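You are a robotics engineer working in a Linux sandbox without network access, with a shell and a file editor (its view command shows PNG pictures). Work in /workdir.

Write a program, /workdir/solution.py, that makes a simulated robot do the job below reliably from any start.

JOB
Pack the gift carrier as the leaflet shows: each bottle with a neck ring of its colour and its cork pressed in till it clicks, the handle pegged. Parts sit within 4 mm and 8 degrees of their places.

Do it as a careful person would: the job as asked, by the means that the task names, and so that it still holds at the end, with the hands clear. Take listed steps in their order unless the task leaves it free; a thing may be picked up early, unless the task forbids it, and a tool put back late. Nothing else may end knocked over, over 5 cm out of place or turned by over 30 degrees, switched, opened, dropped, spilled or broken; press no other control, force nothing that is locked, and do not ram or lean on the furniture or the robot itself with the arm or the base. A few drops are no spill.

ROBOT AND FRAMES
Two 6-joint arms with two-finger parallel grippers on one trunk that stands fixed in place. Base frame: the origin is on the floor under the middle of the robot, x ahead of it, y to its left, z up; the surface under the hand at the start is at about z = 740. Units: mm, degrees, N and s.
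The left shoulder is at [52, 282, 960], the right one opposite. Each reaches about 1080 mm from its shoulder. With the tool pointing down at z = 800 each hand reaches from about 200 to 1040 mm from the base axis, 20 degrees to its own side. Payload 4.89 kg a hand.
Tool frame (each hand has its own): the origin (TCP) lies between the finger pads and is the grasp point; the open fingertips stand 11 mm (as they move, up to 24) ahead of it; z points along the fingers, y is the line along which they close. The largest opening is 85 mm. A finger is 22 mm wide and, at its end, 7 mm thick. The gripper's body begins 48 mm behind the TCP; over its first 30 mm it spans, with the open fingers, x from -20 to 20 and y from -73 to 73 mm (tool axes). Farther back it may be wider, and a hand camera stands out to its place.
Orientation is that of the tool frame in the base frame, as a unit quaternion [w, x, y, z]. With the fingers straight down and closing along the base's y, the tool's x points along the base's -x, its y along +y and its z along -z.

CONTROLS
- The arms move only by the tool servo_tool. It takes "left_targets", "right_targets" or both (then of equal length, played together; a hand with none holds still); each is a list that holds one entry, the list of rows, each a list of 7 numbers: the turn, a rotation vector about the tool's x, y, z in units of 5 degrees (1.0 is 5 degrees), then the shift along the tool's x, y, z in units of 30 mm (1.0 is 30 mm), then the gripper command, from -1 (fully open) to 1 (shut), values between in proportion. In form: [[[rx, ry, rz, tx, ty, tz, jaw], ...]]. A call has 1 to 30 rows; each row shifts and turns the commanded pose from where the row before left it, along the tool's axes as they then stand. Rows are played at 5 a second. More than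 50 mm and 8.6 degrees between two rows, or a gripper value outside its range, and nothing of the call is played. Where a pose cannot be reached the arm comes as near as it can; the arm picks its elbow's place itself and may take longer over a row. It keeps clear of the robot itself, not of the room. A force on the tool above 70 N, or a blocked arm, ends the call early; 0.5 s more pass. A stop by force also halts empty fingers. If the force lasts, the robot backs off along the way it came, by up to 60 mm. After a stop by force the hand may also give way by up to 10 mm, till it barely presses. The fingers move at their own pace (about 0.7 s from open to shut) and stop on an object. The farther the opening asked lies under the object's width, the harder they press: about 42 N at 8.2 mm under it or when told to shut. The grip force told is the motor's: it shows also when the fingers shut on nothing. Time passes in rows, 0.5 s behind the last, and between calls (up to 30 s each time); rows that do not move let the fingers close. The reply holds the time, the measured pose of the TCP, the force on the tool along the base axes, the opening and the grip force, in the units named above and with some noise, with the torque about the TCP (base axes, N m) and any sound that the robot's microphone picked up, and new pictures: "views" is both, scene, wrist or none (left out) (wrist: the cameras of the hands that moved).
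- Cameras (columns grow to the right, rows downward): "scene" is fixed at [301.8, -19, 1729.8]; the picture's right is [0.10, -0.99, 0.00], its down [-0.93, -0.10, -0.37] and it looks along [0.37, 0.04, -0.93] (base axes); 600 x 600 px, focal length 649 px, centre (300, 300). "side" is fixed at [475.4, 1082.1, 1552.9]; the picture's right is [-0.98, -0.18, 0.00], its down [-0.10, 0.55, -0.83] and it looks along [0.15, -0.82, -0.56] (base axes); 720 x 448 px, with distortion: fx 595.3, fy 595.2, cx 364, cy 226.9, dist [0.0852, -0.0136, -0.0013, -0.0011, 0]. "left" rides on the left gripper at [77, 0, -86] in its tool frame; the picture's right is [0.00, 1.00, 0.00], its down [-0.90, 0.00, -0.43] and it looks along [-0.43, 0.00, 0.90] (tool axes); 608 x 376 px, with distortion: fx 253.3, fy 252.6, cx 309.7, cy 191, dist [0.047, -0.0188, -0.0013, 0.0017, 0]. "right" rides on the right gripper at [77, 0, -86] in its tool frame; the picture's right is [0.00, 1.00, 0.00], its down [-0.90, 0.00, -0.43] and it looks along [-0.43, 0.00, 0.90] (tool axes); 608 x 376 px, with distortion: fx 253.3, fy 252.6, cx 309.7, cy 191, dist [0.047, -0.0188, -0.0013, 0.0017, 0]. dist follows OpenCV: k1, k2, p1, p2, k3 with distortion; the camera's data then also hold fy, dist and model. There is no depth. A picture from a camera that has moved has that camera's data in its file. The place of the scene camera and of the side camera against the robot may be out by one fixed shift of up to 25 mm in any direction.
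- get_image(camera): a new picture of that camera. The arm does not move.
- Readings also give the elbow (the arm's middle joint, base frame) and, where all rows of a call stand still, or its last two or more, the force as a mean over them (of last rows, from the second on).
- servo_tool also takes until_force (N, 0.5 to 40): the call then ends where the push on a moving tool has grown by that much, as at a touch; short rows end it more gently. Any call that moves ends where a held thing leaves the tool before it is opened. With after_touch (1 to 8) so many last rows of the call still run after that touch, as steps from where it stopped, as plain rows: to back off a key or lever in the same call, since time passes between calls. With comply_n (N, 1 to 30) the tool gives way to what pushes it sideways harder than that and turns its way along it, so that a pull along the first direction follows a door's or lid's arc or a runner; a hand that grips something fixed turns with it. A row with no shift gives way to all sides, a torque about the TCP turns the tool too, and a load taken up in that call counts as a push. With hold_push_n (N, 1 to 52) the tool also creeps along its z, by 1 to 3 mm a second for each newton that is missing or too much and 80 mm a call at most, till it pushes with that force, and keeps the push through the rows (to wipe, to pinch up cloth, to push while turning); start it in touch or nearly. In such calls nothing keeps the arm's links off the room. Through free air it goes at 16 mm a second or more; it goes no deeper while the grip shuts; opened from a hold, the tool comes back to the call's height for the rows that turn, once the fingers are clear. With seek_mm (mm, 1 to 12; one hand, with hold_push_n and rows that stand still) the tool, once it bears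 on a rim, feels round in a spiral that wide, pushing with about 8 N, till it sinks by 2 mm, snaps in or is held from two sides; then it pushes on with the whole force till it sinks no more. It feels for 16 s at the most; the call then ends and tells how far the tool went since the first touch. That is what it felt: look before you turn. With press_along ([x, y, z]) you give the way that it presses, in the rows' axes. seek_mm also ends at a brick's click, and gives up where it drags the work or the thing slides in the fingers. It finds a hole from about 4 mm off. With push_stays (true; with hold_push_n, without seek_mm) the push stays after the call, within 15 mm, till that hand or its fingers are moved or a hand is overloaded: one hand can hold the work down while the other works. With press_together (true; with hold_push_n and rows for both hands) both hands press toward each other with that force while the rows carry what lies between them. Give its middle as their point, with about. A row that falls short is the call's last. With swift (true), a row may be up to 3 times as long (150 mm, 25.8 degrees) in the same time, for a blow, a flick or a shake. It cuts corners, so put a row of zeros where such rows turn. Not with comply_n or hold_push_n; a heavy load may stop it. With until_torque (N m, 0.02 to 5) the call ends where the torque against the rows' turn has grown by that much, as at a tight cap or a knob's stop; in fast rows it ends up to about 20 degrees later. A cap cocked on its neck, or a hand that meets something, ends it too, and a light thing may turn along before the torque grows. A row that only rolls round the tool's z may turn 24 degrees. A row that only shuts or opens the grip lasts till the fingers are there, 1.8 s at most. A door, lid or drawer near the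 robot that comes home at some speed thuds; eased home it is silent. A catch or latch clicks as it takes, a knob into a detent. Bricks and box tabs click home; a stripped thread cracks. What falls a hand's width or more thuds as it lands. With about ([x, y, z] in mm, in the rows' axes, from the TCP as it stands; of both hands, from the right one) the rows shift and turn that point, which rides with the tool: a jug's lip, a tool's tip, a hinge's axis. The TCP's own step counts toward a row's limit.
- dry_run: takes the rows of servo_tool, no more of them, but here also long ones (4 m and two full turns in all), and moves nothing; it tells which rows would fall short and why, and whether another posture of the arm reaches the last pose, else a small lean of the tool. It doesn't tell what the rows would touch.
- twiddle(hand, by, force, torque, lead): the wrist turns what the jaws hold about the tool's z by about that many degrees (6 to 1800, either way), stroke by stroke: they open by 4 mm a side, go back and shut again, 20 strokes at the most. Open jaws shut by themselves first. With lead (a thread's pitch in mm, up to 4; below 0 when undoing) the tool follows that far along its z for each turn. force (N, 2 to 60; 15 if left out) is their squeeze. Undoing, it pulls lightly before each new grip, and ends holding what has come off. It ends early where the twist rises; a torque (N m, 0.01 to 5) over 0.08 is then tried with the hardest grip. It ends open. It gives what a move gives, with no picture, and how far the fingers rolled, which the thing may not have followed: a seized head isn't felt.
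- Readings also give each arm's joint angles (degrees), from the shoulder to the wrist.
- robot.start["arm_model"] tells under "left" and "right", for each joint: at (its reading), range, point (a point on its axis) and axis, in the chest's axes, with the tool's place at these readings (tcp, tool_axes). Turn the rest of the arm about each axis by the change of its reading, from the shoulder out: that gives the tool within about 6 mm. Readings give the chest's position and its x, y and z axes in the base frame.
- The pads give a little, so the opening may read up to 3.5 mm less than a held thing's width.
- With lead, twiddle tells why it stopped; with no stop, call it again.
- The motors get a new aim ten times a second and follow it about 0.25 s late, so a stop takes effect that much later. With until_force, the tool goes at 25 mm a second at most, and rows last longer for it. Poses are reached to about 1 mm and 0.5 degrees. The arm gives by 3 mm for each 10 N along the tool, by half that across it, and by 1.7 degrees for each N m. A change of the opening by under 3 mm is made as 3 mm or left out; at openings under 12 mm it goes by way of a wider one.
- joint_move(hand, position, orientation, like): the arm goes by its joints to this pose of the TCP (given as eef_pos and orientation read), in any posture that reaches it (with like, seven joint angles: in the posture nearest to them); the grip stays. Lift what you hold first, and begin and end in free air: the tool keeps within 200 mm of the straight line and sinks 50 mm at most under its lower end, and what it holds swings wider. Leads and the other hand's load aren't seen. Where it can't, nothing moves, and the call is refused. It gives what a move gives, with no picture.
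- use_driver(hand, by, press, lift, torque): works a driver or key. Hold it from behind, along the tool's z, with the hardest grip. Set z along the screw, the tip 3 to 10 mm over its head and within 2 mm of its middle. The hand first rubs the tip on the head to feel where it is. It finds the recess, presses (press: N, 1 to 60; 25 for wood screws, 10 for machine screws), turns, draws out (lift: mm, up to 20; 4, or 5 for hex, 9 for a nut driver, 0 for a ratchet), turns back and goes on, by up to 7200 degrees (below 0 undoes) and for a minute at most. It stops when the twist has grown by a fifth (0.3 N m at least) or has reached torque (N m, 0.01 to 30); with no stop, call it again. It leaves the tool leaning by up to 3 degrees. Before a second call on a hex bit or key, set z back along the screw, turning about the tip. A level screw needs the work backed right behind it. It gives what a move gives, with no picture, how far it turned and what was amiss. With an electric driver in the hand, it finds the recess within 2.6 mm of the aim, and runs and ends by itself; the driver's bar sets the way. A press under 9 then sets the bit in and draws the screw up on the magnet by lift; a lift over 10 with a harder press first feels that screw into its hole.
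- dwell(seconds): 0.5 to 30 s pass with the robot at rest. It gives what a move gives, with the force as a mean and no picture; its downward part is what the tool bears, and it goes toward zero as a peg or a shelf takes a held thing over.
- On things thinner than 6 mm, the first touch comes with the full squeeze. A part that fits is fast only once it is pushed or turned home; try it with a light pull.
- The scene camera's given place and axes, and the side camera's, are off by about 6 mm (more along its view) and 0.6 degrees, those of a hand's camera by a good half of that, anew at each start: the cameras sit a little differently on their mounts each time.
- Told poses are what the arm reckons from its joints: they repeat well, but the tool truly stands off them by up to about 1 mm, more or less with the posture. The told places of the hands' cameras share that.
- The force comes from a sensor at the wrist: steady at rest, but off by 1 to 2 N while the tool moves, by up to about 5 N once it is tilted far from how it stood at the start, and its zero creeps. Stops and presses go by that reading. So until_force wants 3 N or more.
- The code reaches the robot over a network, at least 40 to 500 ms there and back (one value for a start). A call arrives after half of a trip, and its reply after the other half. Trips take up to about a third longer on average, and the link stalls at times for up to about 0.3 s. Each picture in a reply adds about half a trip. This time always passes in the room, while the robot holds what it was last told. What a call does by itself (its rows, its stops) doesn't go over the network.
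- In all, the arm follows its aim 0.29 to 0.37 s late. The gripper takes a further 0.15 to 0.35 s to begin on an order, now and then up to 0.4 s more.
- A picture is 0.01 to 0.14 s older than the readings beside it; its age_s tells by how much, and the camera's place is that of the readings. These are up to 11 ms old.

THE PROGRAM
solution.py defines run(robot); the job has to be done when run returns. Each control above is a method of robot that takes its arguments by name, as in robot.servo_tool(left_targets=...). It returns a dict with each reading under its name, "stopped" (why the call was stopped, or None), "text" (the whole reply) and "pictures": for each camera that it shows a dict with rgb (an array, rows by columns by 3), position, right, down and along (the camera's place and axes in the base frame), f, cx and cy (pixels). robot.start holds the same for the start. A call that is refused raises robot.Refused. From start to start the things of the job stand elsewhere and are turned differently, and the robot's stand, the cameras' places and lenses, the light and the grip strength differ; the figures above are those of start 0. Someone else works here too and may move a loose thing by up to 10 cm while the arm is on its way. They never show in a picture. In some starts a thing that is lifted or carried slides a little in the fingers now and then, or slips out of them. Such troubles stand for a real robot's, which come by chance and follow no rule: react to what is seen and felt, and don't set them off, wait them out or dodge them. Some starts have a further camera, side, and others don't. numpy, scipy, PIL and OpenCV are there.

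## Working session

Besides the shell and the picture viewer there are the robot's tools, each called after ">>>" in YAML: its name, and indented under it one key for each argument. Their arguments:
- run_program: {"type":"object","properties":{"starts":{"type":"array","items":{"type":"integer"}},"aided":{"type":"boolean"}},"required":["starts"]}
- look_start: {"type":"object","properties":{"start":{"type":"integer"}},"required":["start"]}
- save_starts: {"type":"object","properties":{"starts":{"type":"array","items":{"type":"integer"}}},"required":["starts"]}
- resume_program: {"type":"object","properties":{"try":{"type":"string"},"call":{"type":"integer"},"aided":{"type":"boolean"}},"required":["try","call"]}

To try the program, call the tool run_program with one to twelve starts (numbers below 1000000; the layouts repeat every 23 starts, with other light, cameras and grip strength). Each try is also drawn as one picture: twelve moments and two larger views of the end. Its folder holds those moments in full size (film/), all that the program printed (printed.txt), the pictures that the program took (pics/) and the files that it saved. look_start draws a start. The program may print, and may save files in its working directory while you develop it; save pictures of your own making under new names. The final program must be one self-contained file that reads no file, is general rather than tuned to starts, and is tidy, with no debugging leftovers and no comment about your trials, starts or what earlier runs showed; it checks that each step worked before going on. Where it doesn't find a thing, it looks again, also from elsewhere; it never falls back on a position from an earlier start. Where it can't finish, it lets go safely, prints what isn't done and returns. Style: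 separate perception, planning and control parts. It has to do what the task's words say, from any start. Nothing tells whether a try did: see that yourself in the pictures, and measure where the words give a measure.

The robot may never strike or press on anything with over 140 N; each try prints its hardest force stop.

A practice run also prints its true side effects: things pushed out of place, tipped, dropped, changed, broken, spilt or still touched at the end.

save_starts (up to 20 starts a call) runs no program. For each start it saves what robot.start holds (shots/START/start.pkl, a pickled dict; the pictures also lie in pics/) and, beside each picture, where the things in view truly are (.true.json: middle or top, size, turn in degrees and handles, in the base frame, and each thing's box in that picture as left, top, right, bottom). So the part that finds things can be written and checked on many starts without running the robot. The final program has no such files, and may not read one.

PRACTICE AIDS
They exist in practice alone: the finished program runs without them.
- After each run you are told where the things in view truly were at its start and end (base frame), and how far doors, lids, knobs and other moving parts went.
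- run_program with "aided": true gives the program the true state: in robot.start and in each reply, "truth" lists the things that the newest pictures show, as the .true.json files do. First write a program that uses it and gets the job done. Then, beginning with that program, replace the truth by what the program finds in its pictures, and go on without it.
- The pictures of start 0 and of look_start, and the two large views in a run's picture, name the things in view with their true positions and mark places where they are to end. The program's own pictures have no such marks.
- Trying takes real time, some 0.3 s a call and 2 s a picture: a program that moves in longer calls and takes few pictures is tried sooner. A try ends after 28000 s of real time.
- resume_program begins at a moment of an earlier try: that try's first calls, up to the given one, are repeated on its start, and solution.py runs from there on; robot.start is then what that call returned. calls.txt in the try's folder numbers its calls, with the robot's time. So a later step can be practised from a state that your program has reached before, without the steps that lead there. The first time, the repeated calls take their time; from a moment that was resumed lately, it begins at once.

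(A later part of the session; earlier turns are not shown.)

```bash
cd /workdir && cat src/e_control.py src/f_job.py
```

```text
# ======================================================================================
# Control
# ======================================================================================

FULL_OPENING = 85.0


class Setback(Exception):
    """A step did not go as planned; the job goes on from what is known now."""


class Hand:
    """One arm with its gripper and camera. The servo's rows are steps, so the commanded pose is kept here."""

    def __init__(self, robot, name):
        self.robot, self.name, self.arm, self.camera, self.heard = robot, name, ARMS[name], None, ""
        self.read(robot.start)
        self.aim, self.opening = self.pose, min(self.width, FULL_OPENING)

    def read(self, reply):
        w, x, y, z = reply[f"{self.name}_orientation"]
        rotation = Rotation.from_quat([x, y, z, w])
        self.picture = (reply.get("pictures") or {}).get(self.name)
        if self.picture:
            axes = np.array([self.picture[axis] for axis in ("right", "down", "along")], float).T
            rotation = Rotation.from_matrix(axes @ CAMERA_MOUNT[:3, :3].T)
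        self.pose = pose(reply[f"{self.name}_eef_pos"], rotation.as_matrix())
        self.width = reply[f"{self.name}_gripper_width"]
        self.force = np.array(reply.get(f"{self.name}_mean force", reply[f"{self.name}_ft_force"]), float)
        self.stopped = reply["stopped"]
        self.heard += str(reply.get("heard", ""))

    def play(self, frames, views="none", **options):
        """Sends the hand through these poses, a row for each. Returns whether something stopped it."""
        for first in range(0, len(frames), 30):
            path, jaw = [self.aim, *frames[first:first + 30]], float(1 - 2 * self.opening / FULL_OPENING)
            steps = [inverse(a) @ b for a, b in zip(path[:-1], path[1:])]
            rows = [[*(rotation_vector(step) / 5).tolist(), *(step[:3, 3] / 30).tolist(), jaw] for step in steps]
            try:
                self.read(self.robot.servo_tool(**{f"{self.name}_targets": [rows]}, views=views, **options))
            except self.robot.Refused as refusal:
                raise Setback(f"a move of the {self.name} hand was refused: {refusal}") from refusal
            self.aim = self.halted_on(path) if self.stopped else path[-1]
            distance, angle = separation(self.aim, self.pose)
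            if "hold_push_n" in options or distance > 4 or angle > 2:
                self.aim = self.pose
            if self.stopped:
                return True
        return False

    def halted_on(self, path):
        """The commanded pose after a stop: on the line of the row that was stopped, as far as the tool got."""
        row = re.search(r"row (\d+)", self.stopped)
        if not row or not 0 < int(row[1]) < len(path):
            return self.pose
        a, b = path[int(row[1]) - 1], path[int(row[1])]
        line = b[:3, 3] - a[:3, 3]
        return between(a, b, (self.pose[:3, 3] - a[:3, 3]) @ line / max(line @ line, 0.25))

    def follow(self, frames, step, eased=False, **options):
        """Moves along these poses by rows of at most this length; the tool leans where it couldn't reach otherwise."""
        frames = np.array([self.aim, *self.arm.within_reach(np.array(frames))])
        turns = Rotation.from_matrix(frames[:, :3, :3])
        gaps = np.maximum(np.linalg.norm(np.diff(frames[:, :3, 3], axis=0), axis=1) / step,
                          np.degrees((turns[:-1].inv() * turns[1:]).magnitude()) / min(step, 7.5))
        marks = np.concatenate([[0], np.cumsum(gaps + 1e-6)])
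        shares = np.linspace(0, 1, int(marks[-1] * (1.6 if eased else 1)) + 2)[1:]
        samples = marks[-1] * ((1 - np.cos(np.pi * shares)) / 2 if eased else shares)
        positions = np.stack([np.interp(samples, marks, frames[:, axis, 3]) for axis in range(3)], axis=1)
        return self.play([pose(*both) for both in zip(positions, Slerp(marks, turns)(samples).as_matrix())], **options)

    def settle(self):
        """In free air, takes the difference between commanded and reached pose beyond the servo's play as drift."""
        offset = self.pose[:3, 3] - self.aim[:3, 3]
        twist = Rotation.from_matrix(self.pose[:3, :3] @ self.aim[:3, :3].T).as_rotvec(degrees=True)
        drift = nudge(np.concatenate([offset - offset.clip(-0.5, 0.5), twist - twist.clip(-0.25, 0.25)]))
        self.aim = pose(self.aim[:3, 3] + drift[:3, 3], drift[:3, :3] @ self.aim[:3, :3])

    def check_arrival(self, frame):
        if separation(self.pose, frame)[0] > 8:
            raise Setback(f"the {self.name} hand falls short of its goal")

    def fly(self, frames, step=45.0):
        """A move through free air."""
        if self.follow(frames, step, eased=True):
            raise Setback(f"the {self.name} hand was stopped on its way: {self.stopped}")
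        self.settle()

    def feel(self, frame, force=4.0, step=4.0):
        """Moves straight to the pose unless it touches something first. Returns whether it did."""
        has_touched = self.follow([frame], step, until_force=force)
        if not has_touched:
            self.check_arrival(frame)
        return has_touched

    def resting_force(self):
        self.play([self.aim] * 3)
        return self.force

    def push(self, frame, free):
        """Like feel, also for what gives way so easily that only the force at rest, against the free one, tells of it."""
        way = unit(frame[:3, 3] - self.aim[:3, 3])
        return self.feel(frame, step=3) or (free - self.resting_force()) @ way > 1.8

    def press_down(self, depth):
        """Presses straight down, harder and harder, till something snaps in. Returns whether that was heard."""
        self.heard, end = "", raised(self.aim, -depth)
        for force in (20, 40):
            has_resisted = self.follow([end], 2, until_force=force) or self.force[2] > 15
            if "snap" in self.heard or not has_resisted:
                return "snap" in self.heard
        self.play([self.aim] * 10, hold_push_n=52, press_along=(-self.aim[2, :3]).tolist())
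        return "snap" in self.heard

    def set_opening(self, width):
        self.opening = float(np.clip(width, 0, FULL_OPENING))
        self.play([self.aim])

    def look(self):
        self.play([self.aim], views="wrist")
        self.camera = self.camera or Camera(self.picture)
        return View(self.camera, self.picture["rgb"], self.pose, self.width)


# ======================================================================================
# The job
# ======================================================================================

SURVEY = [(480, 380, 15), (720, 400, 20), (850, 270, 0), (780, 230, -80), (780, 70, -15), (620, 60, 70), (520, 70, -10)]
SURVEY_HEIGHT = 1040.0
CENTRING_TOLERANCE = 0.9
MOST_TRIES = 5
SEEN_EDGE_ON = (*DIVIDERS, BAR)


def probes(kind):
    """Changes of a part's pose with which to try its seat, the likeliest first."""
    if kind.is_round:
        offsets = np.vstack([np.zeros(3), circle(2.0, count=6), circle(3.8, count=10), circle(5.6, count=14)])
    else:
        offsets = sorted(itertools.product(np.arange(-2.4, 2.5, 0.8), (-1.0, 0.0, 1.0), [0.0]),
                         key=lambda offset: np.hypot(offset[0], 1.7 * offset[1]))
    return [pose(offset) for offset in offsets]


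def bar_probes(is_entering):
    """The same for the bar: it is shifted before the first slot, and swung about that once it is in."""
    steps = [(0, 0), (0, 1), (0, -1), (1, 0), (-1, 0), (0, 2), (0, -2)]
    return [shift(0, 2 * y, 2 * z) if is_entering else turn("y", 1.3 * z) @ turn("z", 1.3 * y) for y, z in steps]


class Job:
    def __init__(self, robot):
        self.hands = {name: Hand(robot, name) for name in ARMS}
        self.scene = Scene()
        self.chance, self.attempt = np.random.default_rng(0), None

    # ---- Getting about ----

    def held_by(self, hand):
        return next((thing for thing in self.scene.things if thing.holder is hand), None)

    def bulk(self, hand):
        """Points over the hand and what it holds, and the terrain that they have to stay clear of."""
        load, points = self.held_by(hand), hand_points(round(hand.width))
        if load:
            points = np.vstack([points, apply(load.seat, thing_points(load.kind))])
        return points, Terrain(self.scene, load)

    def move(self, hand, goal):
        if max(separation(hand.aim, hand.arm.within_reach(goal))) < 2:
            return
        route = plan_route(hand.arm, hand.aim, goal, *self.bulk(hand))
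        if route is None:
            raise Setback(f"there is no route for the {hand.name} hand")
        for frames in route:
            hand.fly(frames)

    def go(self, hand, goal):
        """Moves one hand, once the other is out of its way."""
        for other in self.hands.values():
            if other is not hand:
                self.move(other, other.arm.parking)
        self.move(hand, goal)

    def approach(self, hand, goal):
        """The same for the pose from which a step begins; it is noted in case the step fails."""
        self.attempt = hand.arm, goal
        self.go(hand, goal)
        hand.check_arrival(goal)

    # ---- Looking ----

    def viewpoints(self, scatter=0.0):
        """Hands and poses from which, all together, the whole table shows."""
        spots = np.array(SURVEY) + scatter * self.chance.uniform(-1, 1, (len(SURVEY), 3)) * (60, 60, 50)
        return [(hand, shift(x, y * hand.arm.side, SURVEY_HEIGHT) @ turn("z", yaw * hand.arm.side) @ DOWN)
                for hand in self.hands.values() for x, y, yaw in spots]

    def views_from(self, viewpoints):
        """A view from each of the viewpoints that can be reached."""
        for hand, frame in viewpoints:
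            load, (points, terrain) = self.held_by(hand), self.bulk(hand)
            frame = raised(frame, terrain.rise(frame, points, TRAVEL_HEIGHT))
            if plan_route(hand.arm, hand.aim, frame, points, terrain) is not None:
                self.go(hand, frame)
                if not load and hand.opening < FULL_OPENING:
                    hand.set_opening(FULL_OPENING)
                view = hand.look()
                if load:
                    view.blind |= grown(view.silhouette([load]), 6)
                yield view

    def survey(self):
        """Looks over the whole table, and again from elsewhere till the carrier and the rack are found."""
        views = []
        for hand in self.hands.values():
            hand.fly([raised(hand.aim, max(0.0, SURVEY_HEIGHT + 20 - hand.aim[2, 3])), hand.arm.parking])
        for scatter in (0.0, 1.0, 1.0):
            views += self.views_from(self.viewpoints(scatter))
            self.scene.first_survey(views)
            if self.scene.carrier.is_found and self.scene.rack.is_found:
                return self.scene.tell_dividers_apart(views)
        raise Setback("the carrier or the rack of dividers cannot be found")

    def find_missing(self):
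        """Looks for what is missing, first near where it was last, then all over and from elsewhere."""
        for scatter in (0.0, 1.0):
            spots = [thing.last_pose[:3, 3] for thing in self.scene.missing if thing.last_pose is not None]
            viewpoints, views = self.viewpoints(scatter), []
            if spots:
                viewpoints.sort(key=lambda viewpoint: np.linalg.norm(viewpoint[1][:3, 3] - spots[0]))
            for view in self.views_from(viewpoints):
                views.append(view)
                self.scene.review(view)
                if len(views) % 3 == 0 or len(views) == len(viewpoints):
                    self.scene.search(views, self.scene.missing)
                    if not self.scene.missing:
                        return
            for thing in self.scene.missing if self.scene.board.is_found else ():
                if thing.kind.is_small and self.scene.find_on_board(thing, views):
                    return self.fish_out(thing)

    def watch(self, thing, view):
        """Fits a thing anew in a view; it is a setback if the thing is gone or has moved far."""
        root, before = thing, thing.pose
        while root.holder is not None:
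            root = root.holder
        if not self.scene.refit(thing, view):
            self.scene.forget(root)
            raise Setback(f"the {root} is not where it was")
        distance, angle = separation(before, thing.pose)
        if distance > 8 or angle > 10:
            raise Setback(f"the {root} has moved")

    # ---- Taking a part ----

    def grasp(self, thing, leg):
        """Comes down on a part, looking twice on the way, and shuts the fingers on it."""
        hand, width, missing = self.hands[leg.hand], leg.width, self.scene.missing
        self.approach(hand, raised(thing.pose @ leg.take, leg.lift))
        hand.set_opening(width + leg.gap)
        view = hand.look()
        self.watch(thing, view)
        self.scene.review(view)
        if self.scene.missing != missing:
            raise Setback(f"the {self.scene.missing[0]} is not where it was")
        hand.fly([raised(thing.pose @ leg.take, height) for height in (leg.lift, LOOK_HEIGHT)])
        self.watch(thing, hand.look())
        tool = thing.pose @ leg.take
        hand.fly([raised(tool, LOOK_HEIGHT - 5)])
        if hand.feel(tool):
            if hand.pose[2, 3] > tool[2, 3] + 3:
                raise Setback(f"the fingers met something on the way to the {thing}")
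            hand.fly([raised(hand.aim, 1)])
        hand.set_opening(0)
        if abs(hand.width - width) > max(2.0, 0.15 * width):
            hand.set_opening(width + leg.gap)
            hand.fly([raised(hand.aim, LOOK_HEIGHT)], 15)
            if not thing.is_packed:
                self.scene.forget(thing)
            raise Setback(f"the fingers missed the {thing}")
        thing.holder, thing.seat = hand, between_pads(thing, hand.pose, leg.take)
        thing.width, thing.tries, thing.seat_below = width, 0, None

    def take(self, thing, leg):
        self.grasp(thing, leg)
        thing.holder.fly([raised(thing.holder.aim, 20)], 8)

    def check_grip(self, thing):
        if thing.holder.width < 0.6 * thing.width:
            thing.seat_below = seat_below(thing, self.scene)
            self.scene.forget(thing)
            raise Setback(f"the {thing} has slipped out of the fingers")

    def inspect(self, thing):
        """Shows a held part to the other hand's camera. Returns whether it has slid in the fingers."""
        hand = thing.holder
        other = next(other for other in self.hands.values() if other is not hand)
        self.go(hand, hand.arm.showing(hand.aim))
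        other.set_opening(FULL_OPENING)
        self.move(other, other.arm.watching)
        views = [other.look(), hand.look()]
        self.check_grip(thing)
        return self.scene.fit_from_both_hands(thing, views)

    # ---- Leaving a part ----

    def sight(self, thing, station):
        """Looks how the part sits in the hand and where its place is. Returns the tool's poses for the way there."""
        view = thing.holder.look()
        self.check_grip(thing)
        if self.scene.fit_in_hand(thing, view):
            raise Setback(f"the {thing} has slid in the fingers")
        if station.holder:
            self.watch(station.holder, view)
        return station.present_way() @ inverse(thing.seat)

    def leave(self, thing, leg):
        """Carries a held part to the leg's end, and lets go of it there."""
        hand, station = thing.holder, leg.end
        thing.seat, thing.tries = thing.seat @ leg.take @ inverse(leg.leave), thing.tries + 1
        self.approach(hand, raised(station.present_way()[0] @ inverse(thing.seat), leg.hover))
        tools = self.sight(thing, station)
        hand.fly([raised(tools[0], leg.hover), raised(tools[0], min(leg.hover, station.headroom))])
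        is_level = not is_above(station.way[-2], station.pose)
        for stage in range(1 if is_level else len(tools) - 1):
            if hand.feel(tools[stage], step=5 if stage == 0 else 3):
                raise Setback(f"the {thing} met something on the way to its place")
            tools = self.sight(thing, station)
            hand.fly([tools[stage]], 2)
        hand.heard = ""
        (self.thread if is_level else self.lower)(thing, station)
        self.release(thing, station)

    def lower(self, thing, station):
        """Lowers a part into its seat; where it lands on an edge, it is lifted and tried a little aside."""
        hand, (above, seat) = thing.holder, station.present_way()[-2:]
        tolerance = 0.0 if station.drop else 0.35 * (above[2, 3] - seat[2, 3])
        for attempt, probe in enumerate(probes(thing.kind)[:7 if thing.tries == 1 else None]):
            tool = seat @ probe @ inverse(thing.seat)
            if attempt:
                hand.fly([raised(hand.aim, 2.5), raised(tool, hand.aim[2, 3] + 2.5 - tool[2, 3])], 3)
            has_landed = hand.feel(raised(tool, 0 if station.drop else -3), step=1.5)
            if not has_landed or station.holder is None or thing.pose[2, 3] - seat[2, 3] < tolerance:
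                return
        raise Setback(f"the {thing} does not go into its place")

    def thread(self, bar, station):
        """Pushes the bar through the one slot and into the other; after a setback it is drawn out again."""
        hand = bar.holder
        free, trail = hand.resting_force(), [hand.aim]
        try:
            for stage in range(1, len(station.way)):
                self.push_on(bar, station, stage, free)
                trail.append(hand.aim)
        except Setback:
            if bar.holder is hand:
                hand.follow(trail[::-1], 4)
            raise

    def push_on(self, bar, station, stage, free):
        """One stage of that. The probe that got through, and any sideways force, tell how the bar truly sits."""
        hand = bar.holder
        for probe in bar_probes(stage < 3)[:1 if bar.tries == 1 else None]:
            way = station.present_way()
            start, end = way[stage - 1:stage + 1] @ probe @ inverse(bar.seat)
            hand.fly([start], 2)
            if not hand.push(end, free):
                pressure = (hand.force - free) @ way[stage][:3, :3] * (0, 1, 1)
                ease = 0.4 * (pressure - pressure.clip(-0.4, 0.4))
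                bar.seat = inverse(moved(end, way[stage][:3, :3] @ ease.clip(-1, 1))) @ way[stage]
                return
            self.check_grip(bar)
            hand.fly([start], 3)
            self.watch(station.holder, hand.look())
        raise Setback(f"the {bar} does not go through its slots")

    def release(self, thing, station):
        hand, seat = thing.holder, raised(station.present_way()[-1], -station.drop)
        offset = thing.pose[:3, 3] - seat[:3, 3]
        hand.set_opening(thing.width + RELEASE_GAP)
        thing.put(moved(seat, offset.clip(-1.5, 1.5) * (1, 1, 0)), station.holder)
        thing.is_secured = "snap" in hand.heard
        hand.fly([raised(hand.aim, LOOK_HEIGHT)], 15)
        view = hand.look()
        self.watch(thing, view)
        if thing.holder and self.scene.is_astray(thing, view):
            self.scene.forget(thing)
            raise Setback(f"the {thing} is not where it was left")

    def set_down(self, thing):
        """Lowers a held part, however it sits in the fingers, over a free spot as far as it goes, and lets go."""
        hand = thing.holder
        tool = plan_setting_down(thing, self.bulk(hand)[0], self.scene)
        self.go(hand, raised(tool, LOOK_HEIGHT))
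        hand.feel(tool)
        hand.set_opening(thing.width + RELEASE_GAP)
        self.scene.forget(thing)
        hand.fly([raised(hand.aim, LOOK_HEIGHT)], 15)

    def carry(self, thing, leg=None):
        """Takes a held part along the leg; without one, or after a slide, to the best place for the grip as it is."""
        if (leg is None or thing.kind in SEEN_EDGE_ON) and self.inspect(thing):
            leg = None
        leg = leg or thing.tries < MOST_TRIES and plan_leaving(thing, self.scene, may_pack=thing.tries < 3)
        return self.leave(thing, leg) if leg else self.set_down(thing)

    def fish_out(self, thing):
        """Pinches a part that no proper grip can take, however it lies, and sets it down on a free spot."""
        plan = plan_fishing(thing, self.scene)
        if plan is None:
            self.scene.forget(thing)
            raise Setback(f"the {thing} cannot be reached")
        hand, opening, tool, lift = self.hands[plan[0]], *plan[1:]
        self.approach(hand, raised(tool, lift))
        hand.set_opening(opening)
        hand.feel(raised(tool, -1))
        hand.set_opening(0)
        thing.put(thing.pose, hand)
        thing.width, thing.tries = max(hand.width, 5.0), MOST_TRIES
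        hand.fly([raised(hand.aim, 20)], 8)
        self.check_grip(thing)
        self.set_down(thing)

    # ---- Bringing a part home ----

    def press_in(self, cork):
        """Presses a cork, which stands in its bottle, with the shut fingertips till it clicks."""
        plan = plan_pressing(cork, self.scene)
        if plan is None:
            raise Setback(f"the {cork} cannot be reached to press it")
        hand, tips = self.hands[plan[0]], plan[1]
        hand.set_opening(0)
        self.approach(hand, raised(cork.pose @ tips, LOOK_HEIGHT))
        self.watch(cork, hand.look())
        tool = cork.pose @ tips
        hand.fly([raised(tool, LOOK_HEIGHT), raised(tool, 10)], 10)
        cork.is_secured = hand.press_down(10 + 22)
        hand.fly([raised(tool, LOOK_HEIGHT)], 10)
        if not cork.is_secured:
            raise Setback(f"the {cork} has not clicked")

    def centre(self, bar):
        """Slides the bar along its slots till there is room for a peg at both ends."""
        leg, carrier = plan_centring(bar, self.scene), self.scene.carrier
        if leg is None:
            raise Setback(f"the {bar} cannot be reached to centre it")
        self.grasp(bar, leg)
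        hand, place = bar.holder, carrier.pose
        try:
            for _ in range(3):
                view = hand.look()
                self.scene.fit_in_hand(bar, view)
                self.watch(carrier, view)
                place = carrier.pose
                excess = apply(inverse(place), bar.middle)[0]
                if abs(excess) < 0.6 or hand.feel(moved(hand.aim, -excess * place[:3, 0]), 6, step=2):
                    break
        finally:
            excess = apply(inverse(place), bar.middle)[0]
            hand.set_opening(bar.width + RELEASE_GAP)
            bar.holder, bar.seat = carrier, shift(excess) @ leg.end.seats[-1]
        hand.fly([raised(hand.aim, LOOK_HEIGHT)], 15)
        self.watch(bar, hand.look())
        bar.is_secured = abs(bar.seat[0, 3]) < CENTRING_TOLERANCE

    # ---- The steps of the leaflet ----

    def advance(self, parts):
        """Takes one of the parts that are still waiting one leg farther, or home."""
        for thing in parts:
            if isinstance(thing.holder, Hand):
                self.check_grip(thing)
        if self.scene.missing:
            self.find_missing()
        if not self.scene.carrier.is_found:
            raise Setback("the carrier cannot be found")
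        waiting = [thing for thing in parts if not thing.is_home]
        for thing in waiting:
            if isinstance(thing.holder, Hand):
                return self.carry(thing)
            if thing.is_packed:
                return self.press_in(thing) if thing.kind is CORK else self.centre(thing)
        for thing in waiting:
            legs = thing.is_found and plan_packing(thing, self.scene)
            if legs:
                self.take(thing, legs[0])
                return self.carry(thing, legs[0])
        for thing in waiting:
            if not thing.is_found:
                raise Setback(f"the {thing} cannot be found")
            if thing.holder is None:
                return self.fish_out(thing)
            raise Setback(f"the {thing} cannot be reached")

    def pack(self, kind):
        """Packs all the parts of a kind. A way that fails after another has is shunned from then on."""
        parts, has_failed = self.scene.of(kind), False
        for _ in range(10 + 4 * len(parts)):
            try:
                self.advance(parts)
                has_failed = False
            except Setback as setback:
                print(f"Setback: {setback}.")
                if has_failed and self.attempt:
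                    self.scene.shunned.append(self.attempt)
                has_failed, self.attempt = True, None
            if all(thing.is_home for thing in parts):
                return
        raise Setback(f"the step with the {kind.name} keeps failing")

    def withdraw(self):
        """Lets go of whatever is still held, and takes the hands away."""
        for hand in sorted(self.hands.values(), key=lambda hand: self.held_by(hand) is None):
            try:
                if self.held_by(hand):
                    self.set_down(self.held_by(hand))
                self.move(hand, hand.arm.parking)
            except Setback as setback:
                print(f"Setback: {setback}.")

    def report(self):
        undone = [str(thing) for kind in PACKING_ORDER for thing in self.scene.of(kind) if not thing.is_home]
        print(f"Not packed: {', '.join(undone)}." if undone else "The carrier is packed.")


def run(robot):
    job = Job(robot)
    try:
        job.survey()
        for kind in PACKING_ORDER:
            job.pack(kind)
    except Setback as setback:
        print(f"Giving up: {setback}.")
    finally:
        job.withdraw()
        job.report()
```

```bash
cd /workdir && sed -n 1,300p src/d_planning.py
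```

```text
# ======================================================================================
# Planning
# ======================================================================================

MARGINS = (1.0, 2.5, 5.0, 10.0, 16.0)
CROWDING = (np.inf, 1.0, 0.4, 0.15)
STEEPEST_TILT = 61.0
APPROACH_GAP, TIGHT_GAP, RELEASE_GAP = 16.0, 7.0, 9.0
LOOK_HEIGHT, TRAVEL_HEIGHT = 40.0, 195.0
CEILING, REGRIP_COST, MOST_LEGS = 1130.0, 5.0, 4
STAND_FRONT, STAND_TOP = 235.0, 875.0


class Arm:
    """What one arm can reach with its elbow up, and where its wrist and forearm then are."""
    UPPER, FORE, SIDEWAYS, WRIST, TOOL = 425.0, 392.0, 134.0, 100.0, 242.0
    REACH, MOST_LEAN = UPPER + FORE - 5.0, 20.0

    def __init__(self, side):
        self.side = side
        self.shoulder = np.array([60.0, 420.0 * side, 960.0])
        self.parking = shift(440, 540 * side, 1090) @ DOWN
        self.watching = shift(620, 130 * side, 1130) @ turn("z", -90 * side) @ DOWN @ turn("y", -45)

    def showing(self, tool):
        """The pose, tilted like this one, in which the hand shows its load to the other's camera."""
        turns = [turn("z", yaw - heading(tool[:3, 1])) @ tool for yaw in (90, -90)]
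        frames = np.array([pose((620, 60 * self.side, 1050), frame[:3, :3]) for frame in turns])
        return frames[np.argmax(self.solve(frames)[0])]

    def wrist_chain(self, tools):
        """For tool poses: the flange, the two joints behind it, and the axis that the elbow bends about."""
        fingers = tools[..., :3, 2]
        flange = tools[..., :3, 3] - self.TOOL * fingers
        away = flange - self.shoulder
        span = np.maximum(np.hypot(away[..., 0], away[..., 1]), self.SIDEWAYS + 1)
        bearing = np.arctan2(away[..., 1], away[..., 0]) + self.side * np.arcsin(self.SIDEWAYS / span)
        across = np.stack([-np.sin(bearing), np.cos(bearing), np.zeros_like(bearing)], axis=-1)
        inner = flange - self.WRIST * unit(np.cross(fingers, across))
        return flange, inner, inner + self.side * self.SIDEWAYS * across, across

    def solve(self, tools):
        """For tool poses: how far the arm is from its limits, the last joint's angle, and points along the links."""
        flange, inner, wrist, across = self.wrist_chain(tools)
        link, length = flange - inner, np.linalg.norm(wrist - self.shoulder, axis=-1)
        spin = np.degrees(np.arctan2((link * tools[..., :3, 1]).sum(-1), -(link * tools[..., :3, 0]).sum(-1)))
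        slack = np.min([self.REACH + 1 - length, length - 220, 3 * (171 - np.abs(spin))], axis=0)
        along = np.minimum((self.UPPER ** 2 - self.FORE ** 2 + length ** 2) / (2 * length), self.UPPER)[..., None]
        outward = unit(wrist - self.shoulder)
        elbow = self.shoulder + along * outward + np.sqrt(self.UPPER ** 2 - along ** 2) * np.cross(outward, across)
        links = [flange, inner, (inner + wrist) / 2] + [wrist + share * (elbow - wrist) for share in (0, 0.2, 0.4, 0.6)]
        return slack, -spin, np.stack(links, axis=-2)

    def leaned(self, tools, degrees):
        """The poses with the tool leaned by so much about its TCP, toward the shoulder."""
        if not np.any(degrees):
            return tools
        vectors = unit(np.cross(tools[..., :3, 3] - self.shoulder, UP)) * degrees[..., None]
        turns = Rotation.from_rotvec(vectors.reshape(-1, 3), degrees=True).as_matrix().reshape(vectors.shape + (3,))
        result = tools.copy()
        result[..., :3, :3] = turns @ tools[..., :3, :3]
        return result

    def lean(self, tools):
        """How far the tool has to lean to get to each of these poses."""
        degrees = np.zeros(tools.shape[:-2])
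        for _ in range(4):
            lack = np.linalg.norm(self.wrist_chain(self.leaned(tools, degrees))[2] - self.shoulder, axis=-1) - self.REACH
            if lack.max() <= 0:
                break
            degrees = (degrees + lack / 3.6).clip(0, self.MOST_LEAN)
        return degrees

    def within_reach(self, tools):
        return self.leaned(tools, self.lean(tools))


ARMS = {"left": Arm(1), "right": Arm(-1)}


def surface_points(bodies, spacing):
    """Points all over the bodies' surfaces, their corners among them."""
    clouds = []
    for body in bodies:
        low, high = body.corners.min(axis=0), body.corners.max(axis=0)
        axes = [np.linspace(a, b, int((b - a) / spacing) + 2) for a, b in zip(low, high)]
        points = np.stack(np.meshgrid(*axes), axis=-1).reshape(-1, 3)
        depth = body.distance(points)
        clouds += [body.corners, points[(depth < 0.01) & (depth > -0.7 * spacing)]]
    return np.vstack(clouds).astype(np.float32)


@lru_cache(maxsize=None)
def hand_points(*widths):
    """Points over the whole hand, in the tool frame, at each of these openings."""
    clouds = [surface_points(HAND_FITTINGS, 11.0)]
    for width in widths:
        bodies = gripper_shape(width).bodies
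        clouds += [surface_points(bodies[:2], 4.0), surface_points(bodies[2:], 7.5)]
    return np.vstack(clouds)


class Terrain:
    """Height maps of the table with its things, each grown by one of the margins.

    What stands clear of such a map can go straight up from there, or come straight down to there.
    """
    ORIGIN, SIZE = np.array([100.0, -850.0]), np.array([1300, 1700])

    def __init__(self, scene, left_out=None):
        self.shunned = scene.shunned
        self.maps = [np.full(self.SIZE, TABLE + (1.2 if margin < MARGINS[-1] else margin), np.float32)
                     for margin in MARGINS]
        for thing in scene.without(left_out):
            for body in thing.kind.shape.solids:
                self.add(body, thing.pose)
        coarse = cv2.dilate(self.maps[0], np.ones((5, 5)))[2::5, 2::5]
        self.for_links = np.max([cv2.dilate(coarse, cv2.getStructuringElement(cv2.MORPH_ELLIPSE, (size, size))) + drop
                                 for size, drop in ((29, 25), (23, 52), (15, 68))], axis=0)

    def add(self, body, frame):
        normals = body.normals @ frame[:3, :3].T
        corners = apply(frame, body.corners)
        slopes = np.where(np.abs(normals[:, 2]) < 1e-4, -1e-4, normals[:, 2])
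        for heights, margin in zip(self.maps, MARGINS):
            low = np.clip(corners[:, :2].min(axis=0) - margin - self.ORIGIN, 0, self.SIZE).astype(int)
            high = np.clip(corners[:, :2].max(axis=0) + margin + 2 - self.ORIGIN, 0, self.SIZE).astype(int)
            spots = np.stack(np.mgrid[low[0]:high[0], low[1]:high[1]], axis=-1) + self.ORIGIN
            levels = (margin - body.offsets + normals @ frame[:3, 3] - spots @ normals[:, :2].T) / slopes
            top = np.minimum(levels[..., slopes > 0].min(axis=-1), corners[:, 2].max() + margin)
            patch = heights[low[0]:high[0], low[1]:high[1]]
            np.maximum(patch, np.where(top >= levels[..., slopes < 0].max(axis=-1), top, 0), out=patch)

    def cells(self, points, size=1):
        rows, columns = (((points[..., axis] - self.ORIGIN[axis] + 0.5) / size).astype(np.int32)
                         .clip(0, self.SIZE[axis] // size - 1) for axis in (0, 1))
        return rows * (self.SIZE[1] // size) + columns

    def depths(self, frames, points, levels):
        """For each of these margins and each frame: how deep each of the points, which ride with it, lies."""
        frames = frames.astype(np.float32)
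        placed = points @ frames[..., :3, :3].swapaxes(-1, -2) + frames[..., None, :3, 3]
        cells = self.cells(placed)
        return [self.maps[level].take(cells) - placed[..., 2] for level in levels]

    def crowding(self, frames, points):
        """A cost for each frame that grows as its points come near things; infinite where they touch."""
        counts = [(depth > 0).sum(axis=-1) for depth in self.depths(frames, points, range(len(CROWDING)))]
        cost = sum(weight * np.minimum(np.sqrt(count), 8) / 4 for weight, count in zip(CROWDING[1:], counts[1:]))
        return np.where(counts[0] > 0, np.inf, cost)

    def rise(self, frames, points, floor=0.0):
        """How far each frame has to go up till its points are well clear of everything, and this high over the table."""
        lowest = frames[..., 2, 3] + (frames[..., 2, :3].astype(np.float32) @ points.T).min(axis=-1)
        return np.maximum(self.depths(frames, points, [-1])[0].max(axis=-1), TABLE + floor - lowest).clip(0)

    def slack(self, arm, tools):
        """The arm's room to its limits at these poses; below zero also where a link would touch something."""
        slack, _, links = arm.solve(tools)
        clear = (links[..., 2] > self.for_links.take(self.cells(links, 5))).all(axis=-1)
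        clear &= ((links[..., 0] > STAND_FRONT) | (links[..., 2] > STAND_TOP)).all(axis=-1)
        for other_arm in (arm.parking[:2, 3] * (1, -1), (60, -300 * arm.side)):
            clear &= np.linalg.norm(links[..., :2] - other_arm, axis=-1).min(axis=-1) > 230
        return np.where(clear, slack, -1.0)

    def dislike(self, arm, tools):
        """A cost for tool poses that are like those with which this arm has failed before."""
        return sum(5 * (np.linalg.norm(tools[:, :2, 3] - tool[:2, 3], axis=1) < 50)
                   * np.exp(-((tools[:, :3, :3] - tool[:3, :3]) ** 2).sum(axis=(1, 2)))
                   for other, tool in self.shunned if other is arm)


def raised(frames, heights):
    frames = np.array(frames)
    frames[..., 2, 3] += heights
    return frames


def is_above(a, b):
    """Whether the way from a to b is straight down."""
    return np.linalg.norm(a[:2] - b[:2]) < 0.3


# ---- Grips, and the legs on which a thing goes from place to place ----

@dataclass(eq=False)
class Grip:
    """A tool pose in a thing's frame, with the thing's width between the fingers."""
    pose: np.ndarray
    width: float
    cost: float = 0.0


@lru_cache(maxsize=None)
def grips(kind):
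    """The grips that hold a thing of this kind well, the cheapest first."""
    found = [grip for hold in kind.holds for grip in grips_on(kind, hold)]
    return sorted(found + list(edge_grips() if kind in DIVIDERS else ()), key=lambda grip: grip.cost)


def grips_on(kind, hold):
    low, high = hold.contact.min(axis=0), hold.contact.max(axis=0)
    middle, size = (low + high) / 2, high - low
    xs = middle[0] + (np.arange(-7.5, 7.6, 2.5) if kind.is_round else np.linspace(-1, 1, 35) * (size[0] / 2 + 1))
    zs = np.arange(max(low[1] - 5, high[1] - 19), high[1] + 1, 1.5 if size[1] < 15 else 3.0)
    wanted = min(size[1] + 1, 16) * (1 if kind.is_round else 2 * PAD_HALF_WIDTH)
    for tilt, x, z in itertools.product(range(-hold.steepest, hold.steepest + 1, 10), xs, zs):
        tips = shift(x, 0, z if abs(tilt) <= 90 else 2 * middle[1] - z) @ turn("y", tilt) @ DOWN
        tool = tips @ shift(z=-finger_tip(hold.width))
        on_pad = apply(inverse(tips), np.insert(hold.contact, 1, 0, axis=1))[:, ::2]
        held = on_pad[(np.abs(on_pad[:, 0]) < PAD_HALF_WIDTH - (2.5 if kind.is_round else 0)) & (on_pad[:, 1] < -0.5)]
        share = (len(held) / wanted) ** (1 if kind.is_round else 0.6)
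        if share > 0.48 and (kind is not BOTTLE or clears(kind, tool @ shift(z=4), hold.width + 3)):
            cost = 3 * max(0.0, 1 - share) + 10 * max(0.0, 0.7 - share) + 1.5 * np.sin(np.radians(tilt)) ** 2
            cost += abs(held[:, 0].mean()) / 6 if kind.is_round else abs(x) / 100
            if kind is BAR and abs(x) > 20 and not in_sight(apply(inverse(tool), (-81 * np.sign(x), 0, 6))):
                cost += 4
            yield Grip(tool, hold.width, cost)


def edge_grips():
    """Grips that pinch a divider which lies flat from edge to edge; if slanted, they can stand it on end."""
    for yaw, x, z, tilt in itertools.product((0, 180), (-36, -14, 14, 36), (-1.1, -0.4), (-45, -30, 0, 30, 45)):
        corner = shift(z=26) @ turn("x", 90) @ turn("z", yaw) @ shift(x, 0, z) @ turn("y", tilt) @ DOWN
        yield Grip(corner @ shift(np.sign(tilt) * PAD_HALF_WIDTH, 0, -finger_tip(52)), 52, 7 + z + abs(tilt) / 30)


def in_sight(point):
    """Whether the hand's camera sees this point of the tool's x-z plane, past the palm."""
    x, _, z = point - CAMERA_MOUNT[:3, 3]
    return -8 < np.degrees(np.arctan2(-x, z)) < 54


def clears(kind, tool, opening):
    """Whether a hand at this pose in a thing's frame stays off the thing."""
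    points = apply(tool, hand_points(opening))
    return all(body.distance(points).min() > 0.8 for body in kind.shape.solids)


def between_pads(thing, tool, grip):
    """The thing's pose in the tool frame once the pads, which were to take this grip, have squared it."""
    found = inverse(tool) @ thing.pose
    seat = turn("y", rotation_vector(found @ grip)[1]) @ inverse(grip)
    return moved(seat, (apply(found, thing.kind.shape.middle) - apply(seat, thing.kind.shape.middle)) * (1, 0, 1))


class Station:
    """A place at which a thing is taken or left, with the tool poses that can do that there.

    way holds the thing's poses on its last stretch, the place itself last; it comes straight down to the first.
    The fingers open by gap there. With a drop, they let go that far above the place.
    """

    def __init__(self, kind, way, terrain, gap, cost=0.0, holder=None, drop=0.0):
        self.kind, self.terrain, self.gap, self.holder, self.drop = kind, terrain, gap, holder, drop
        way = [*way[:-1], raised(way[-1], drop)]
        self.way, self.cost, self.known = np.array(way), cost + (1 + drop / 4 if drop else 0), {}
        self.most_lean = 1.0 if len(way) > 1 or holder else 7.0
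        self.seats = self.way if holder is None else inverse(holder.pose) @ self.way
        self.headroom = max(LOOK_HEIGHT - self.way[0][2, 3] + self.pose[2, 3], 10.0,
                            float(terrain.rise(self.way[0], thing_points(kind))))
        self.sweep = np.array([between(a, b, share) for a, b in zip(way[:-1], way[1:]) if not is_above(a, b)
                               for share in np.arange(0, 1, 25 / separation(a, b)[0])] + [self.pose])

    @property
    def pose(self):
        return self.way[-1]

    @cached_property
    def for_taking(self):
        """The station at which a thing that was left here is taken again."""
        return Station(self.kind, [raised(self.pose, -self.drop)], self.terrain, APPROACH_GAP)

    def present_way(self):
        """The way as it lies now that more may be known of the holder."""
        return self.seats if self.holder is None else self.holder.pose @ self.seats

    def stances(self, grip):
        """For each hand that can use this grip here: the cost, the grip as best turned on the thing, and the rise."""
        if grip not in self.known:
            self.known[grip], choices = {}, self.turns_of(grip)
            for name, arm in ARMS.items() if len(choices) else ():
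                near = choices[arm.lean(self.sweep[:, None] @ choices).max(axis=0) <= self.most_lean]
                costs, rises = self.rate(arm, grip, near) if len(near) else ([np.inf], None)
                if min(costs) < np.inf:
                    self.known[grip][name] = min(costs), near[np.argmin(costs)], rises[np.argmin(costs)]
        return self.known[grip]

    def turns_of(self, grip):
        """Those of the like grips all round the thing that come from above and aren't plainly blocked."""
        choices = self.kind.symmetries @ grip.pose
        tools = self.pose @ choices
        is_fit = (-tools[:, 2, 2] > np.cos(np.radians(STEEPEST_TILT))) & (np.abs(tools[:, 2, 1]) < 0.2)
        if self.kind is BOTTLE:
            overhang = (tools @ shift(z=finger_tip(grip.width)))[:, :3, 3] - apply(self.pose, BOTTLE.shape.middle)
            is_fit &= np.linalg.norm(overhang[:, :2], axis=1) < 25
        few_points = hand_points(grip.width, grip.width + self.gap)[::13]
        return choices[is_fit][self.terrain.depths(tools[is_fit], few_points, [0])[0].max(axis=-1) <= 0]
```

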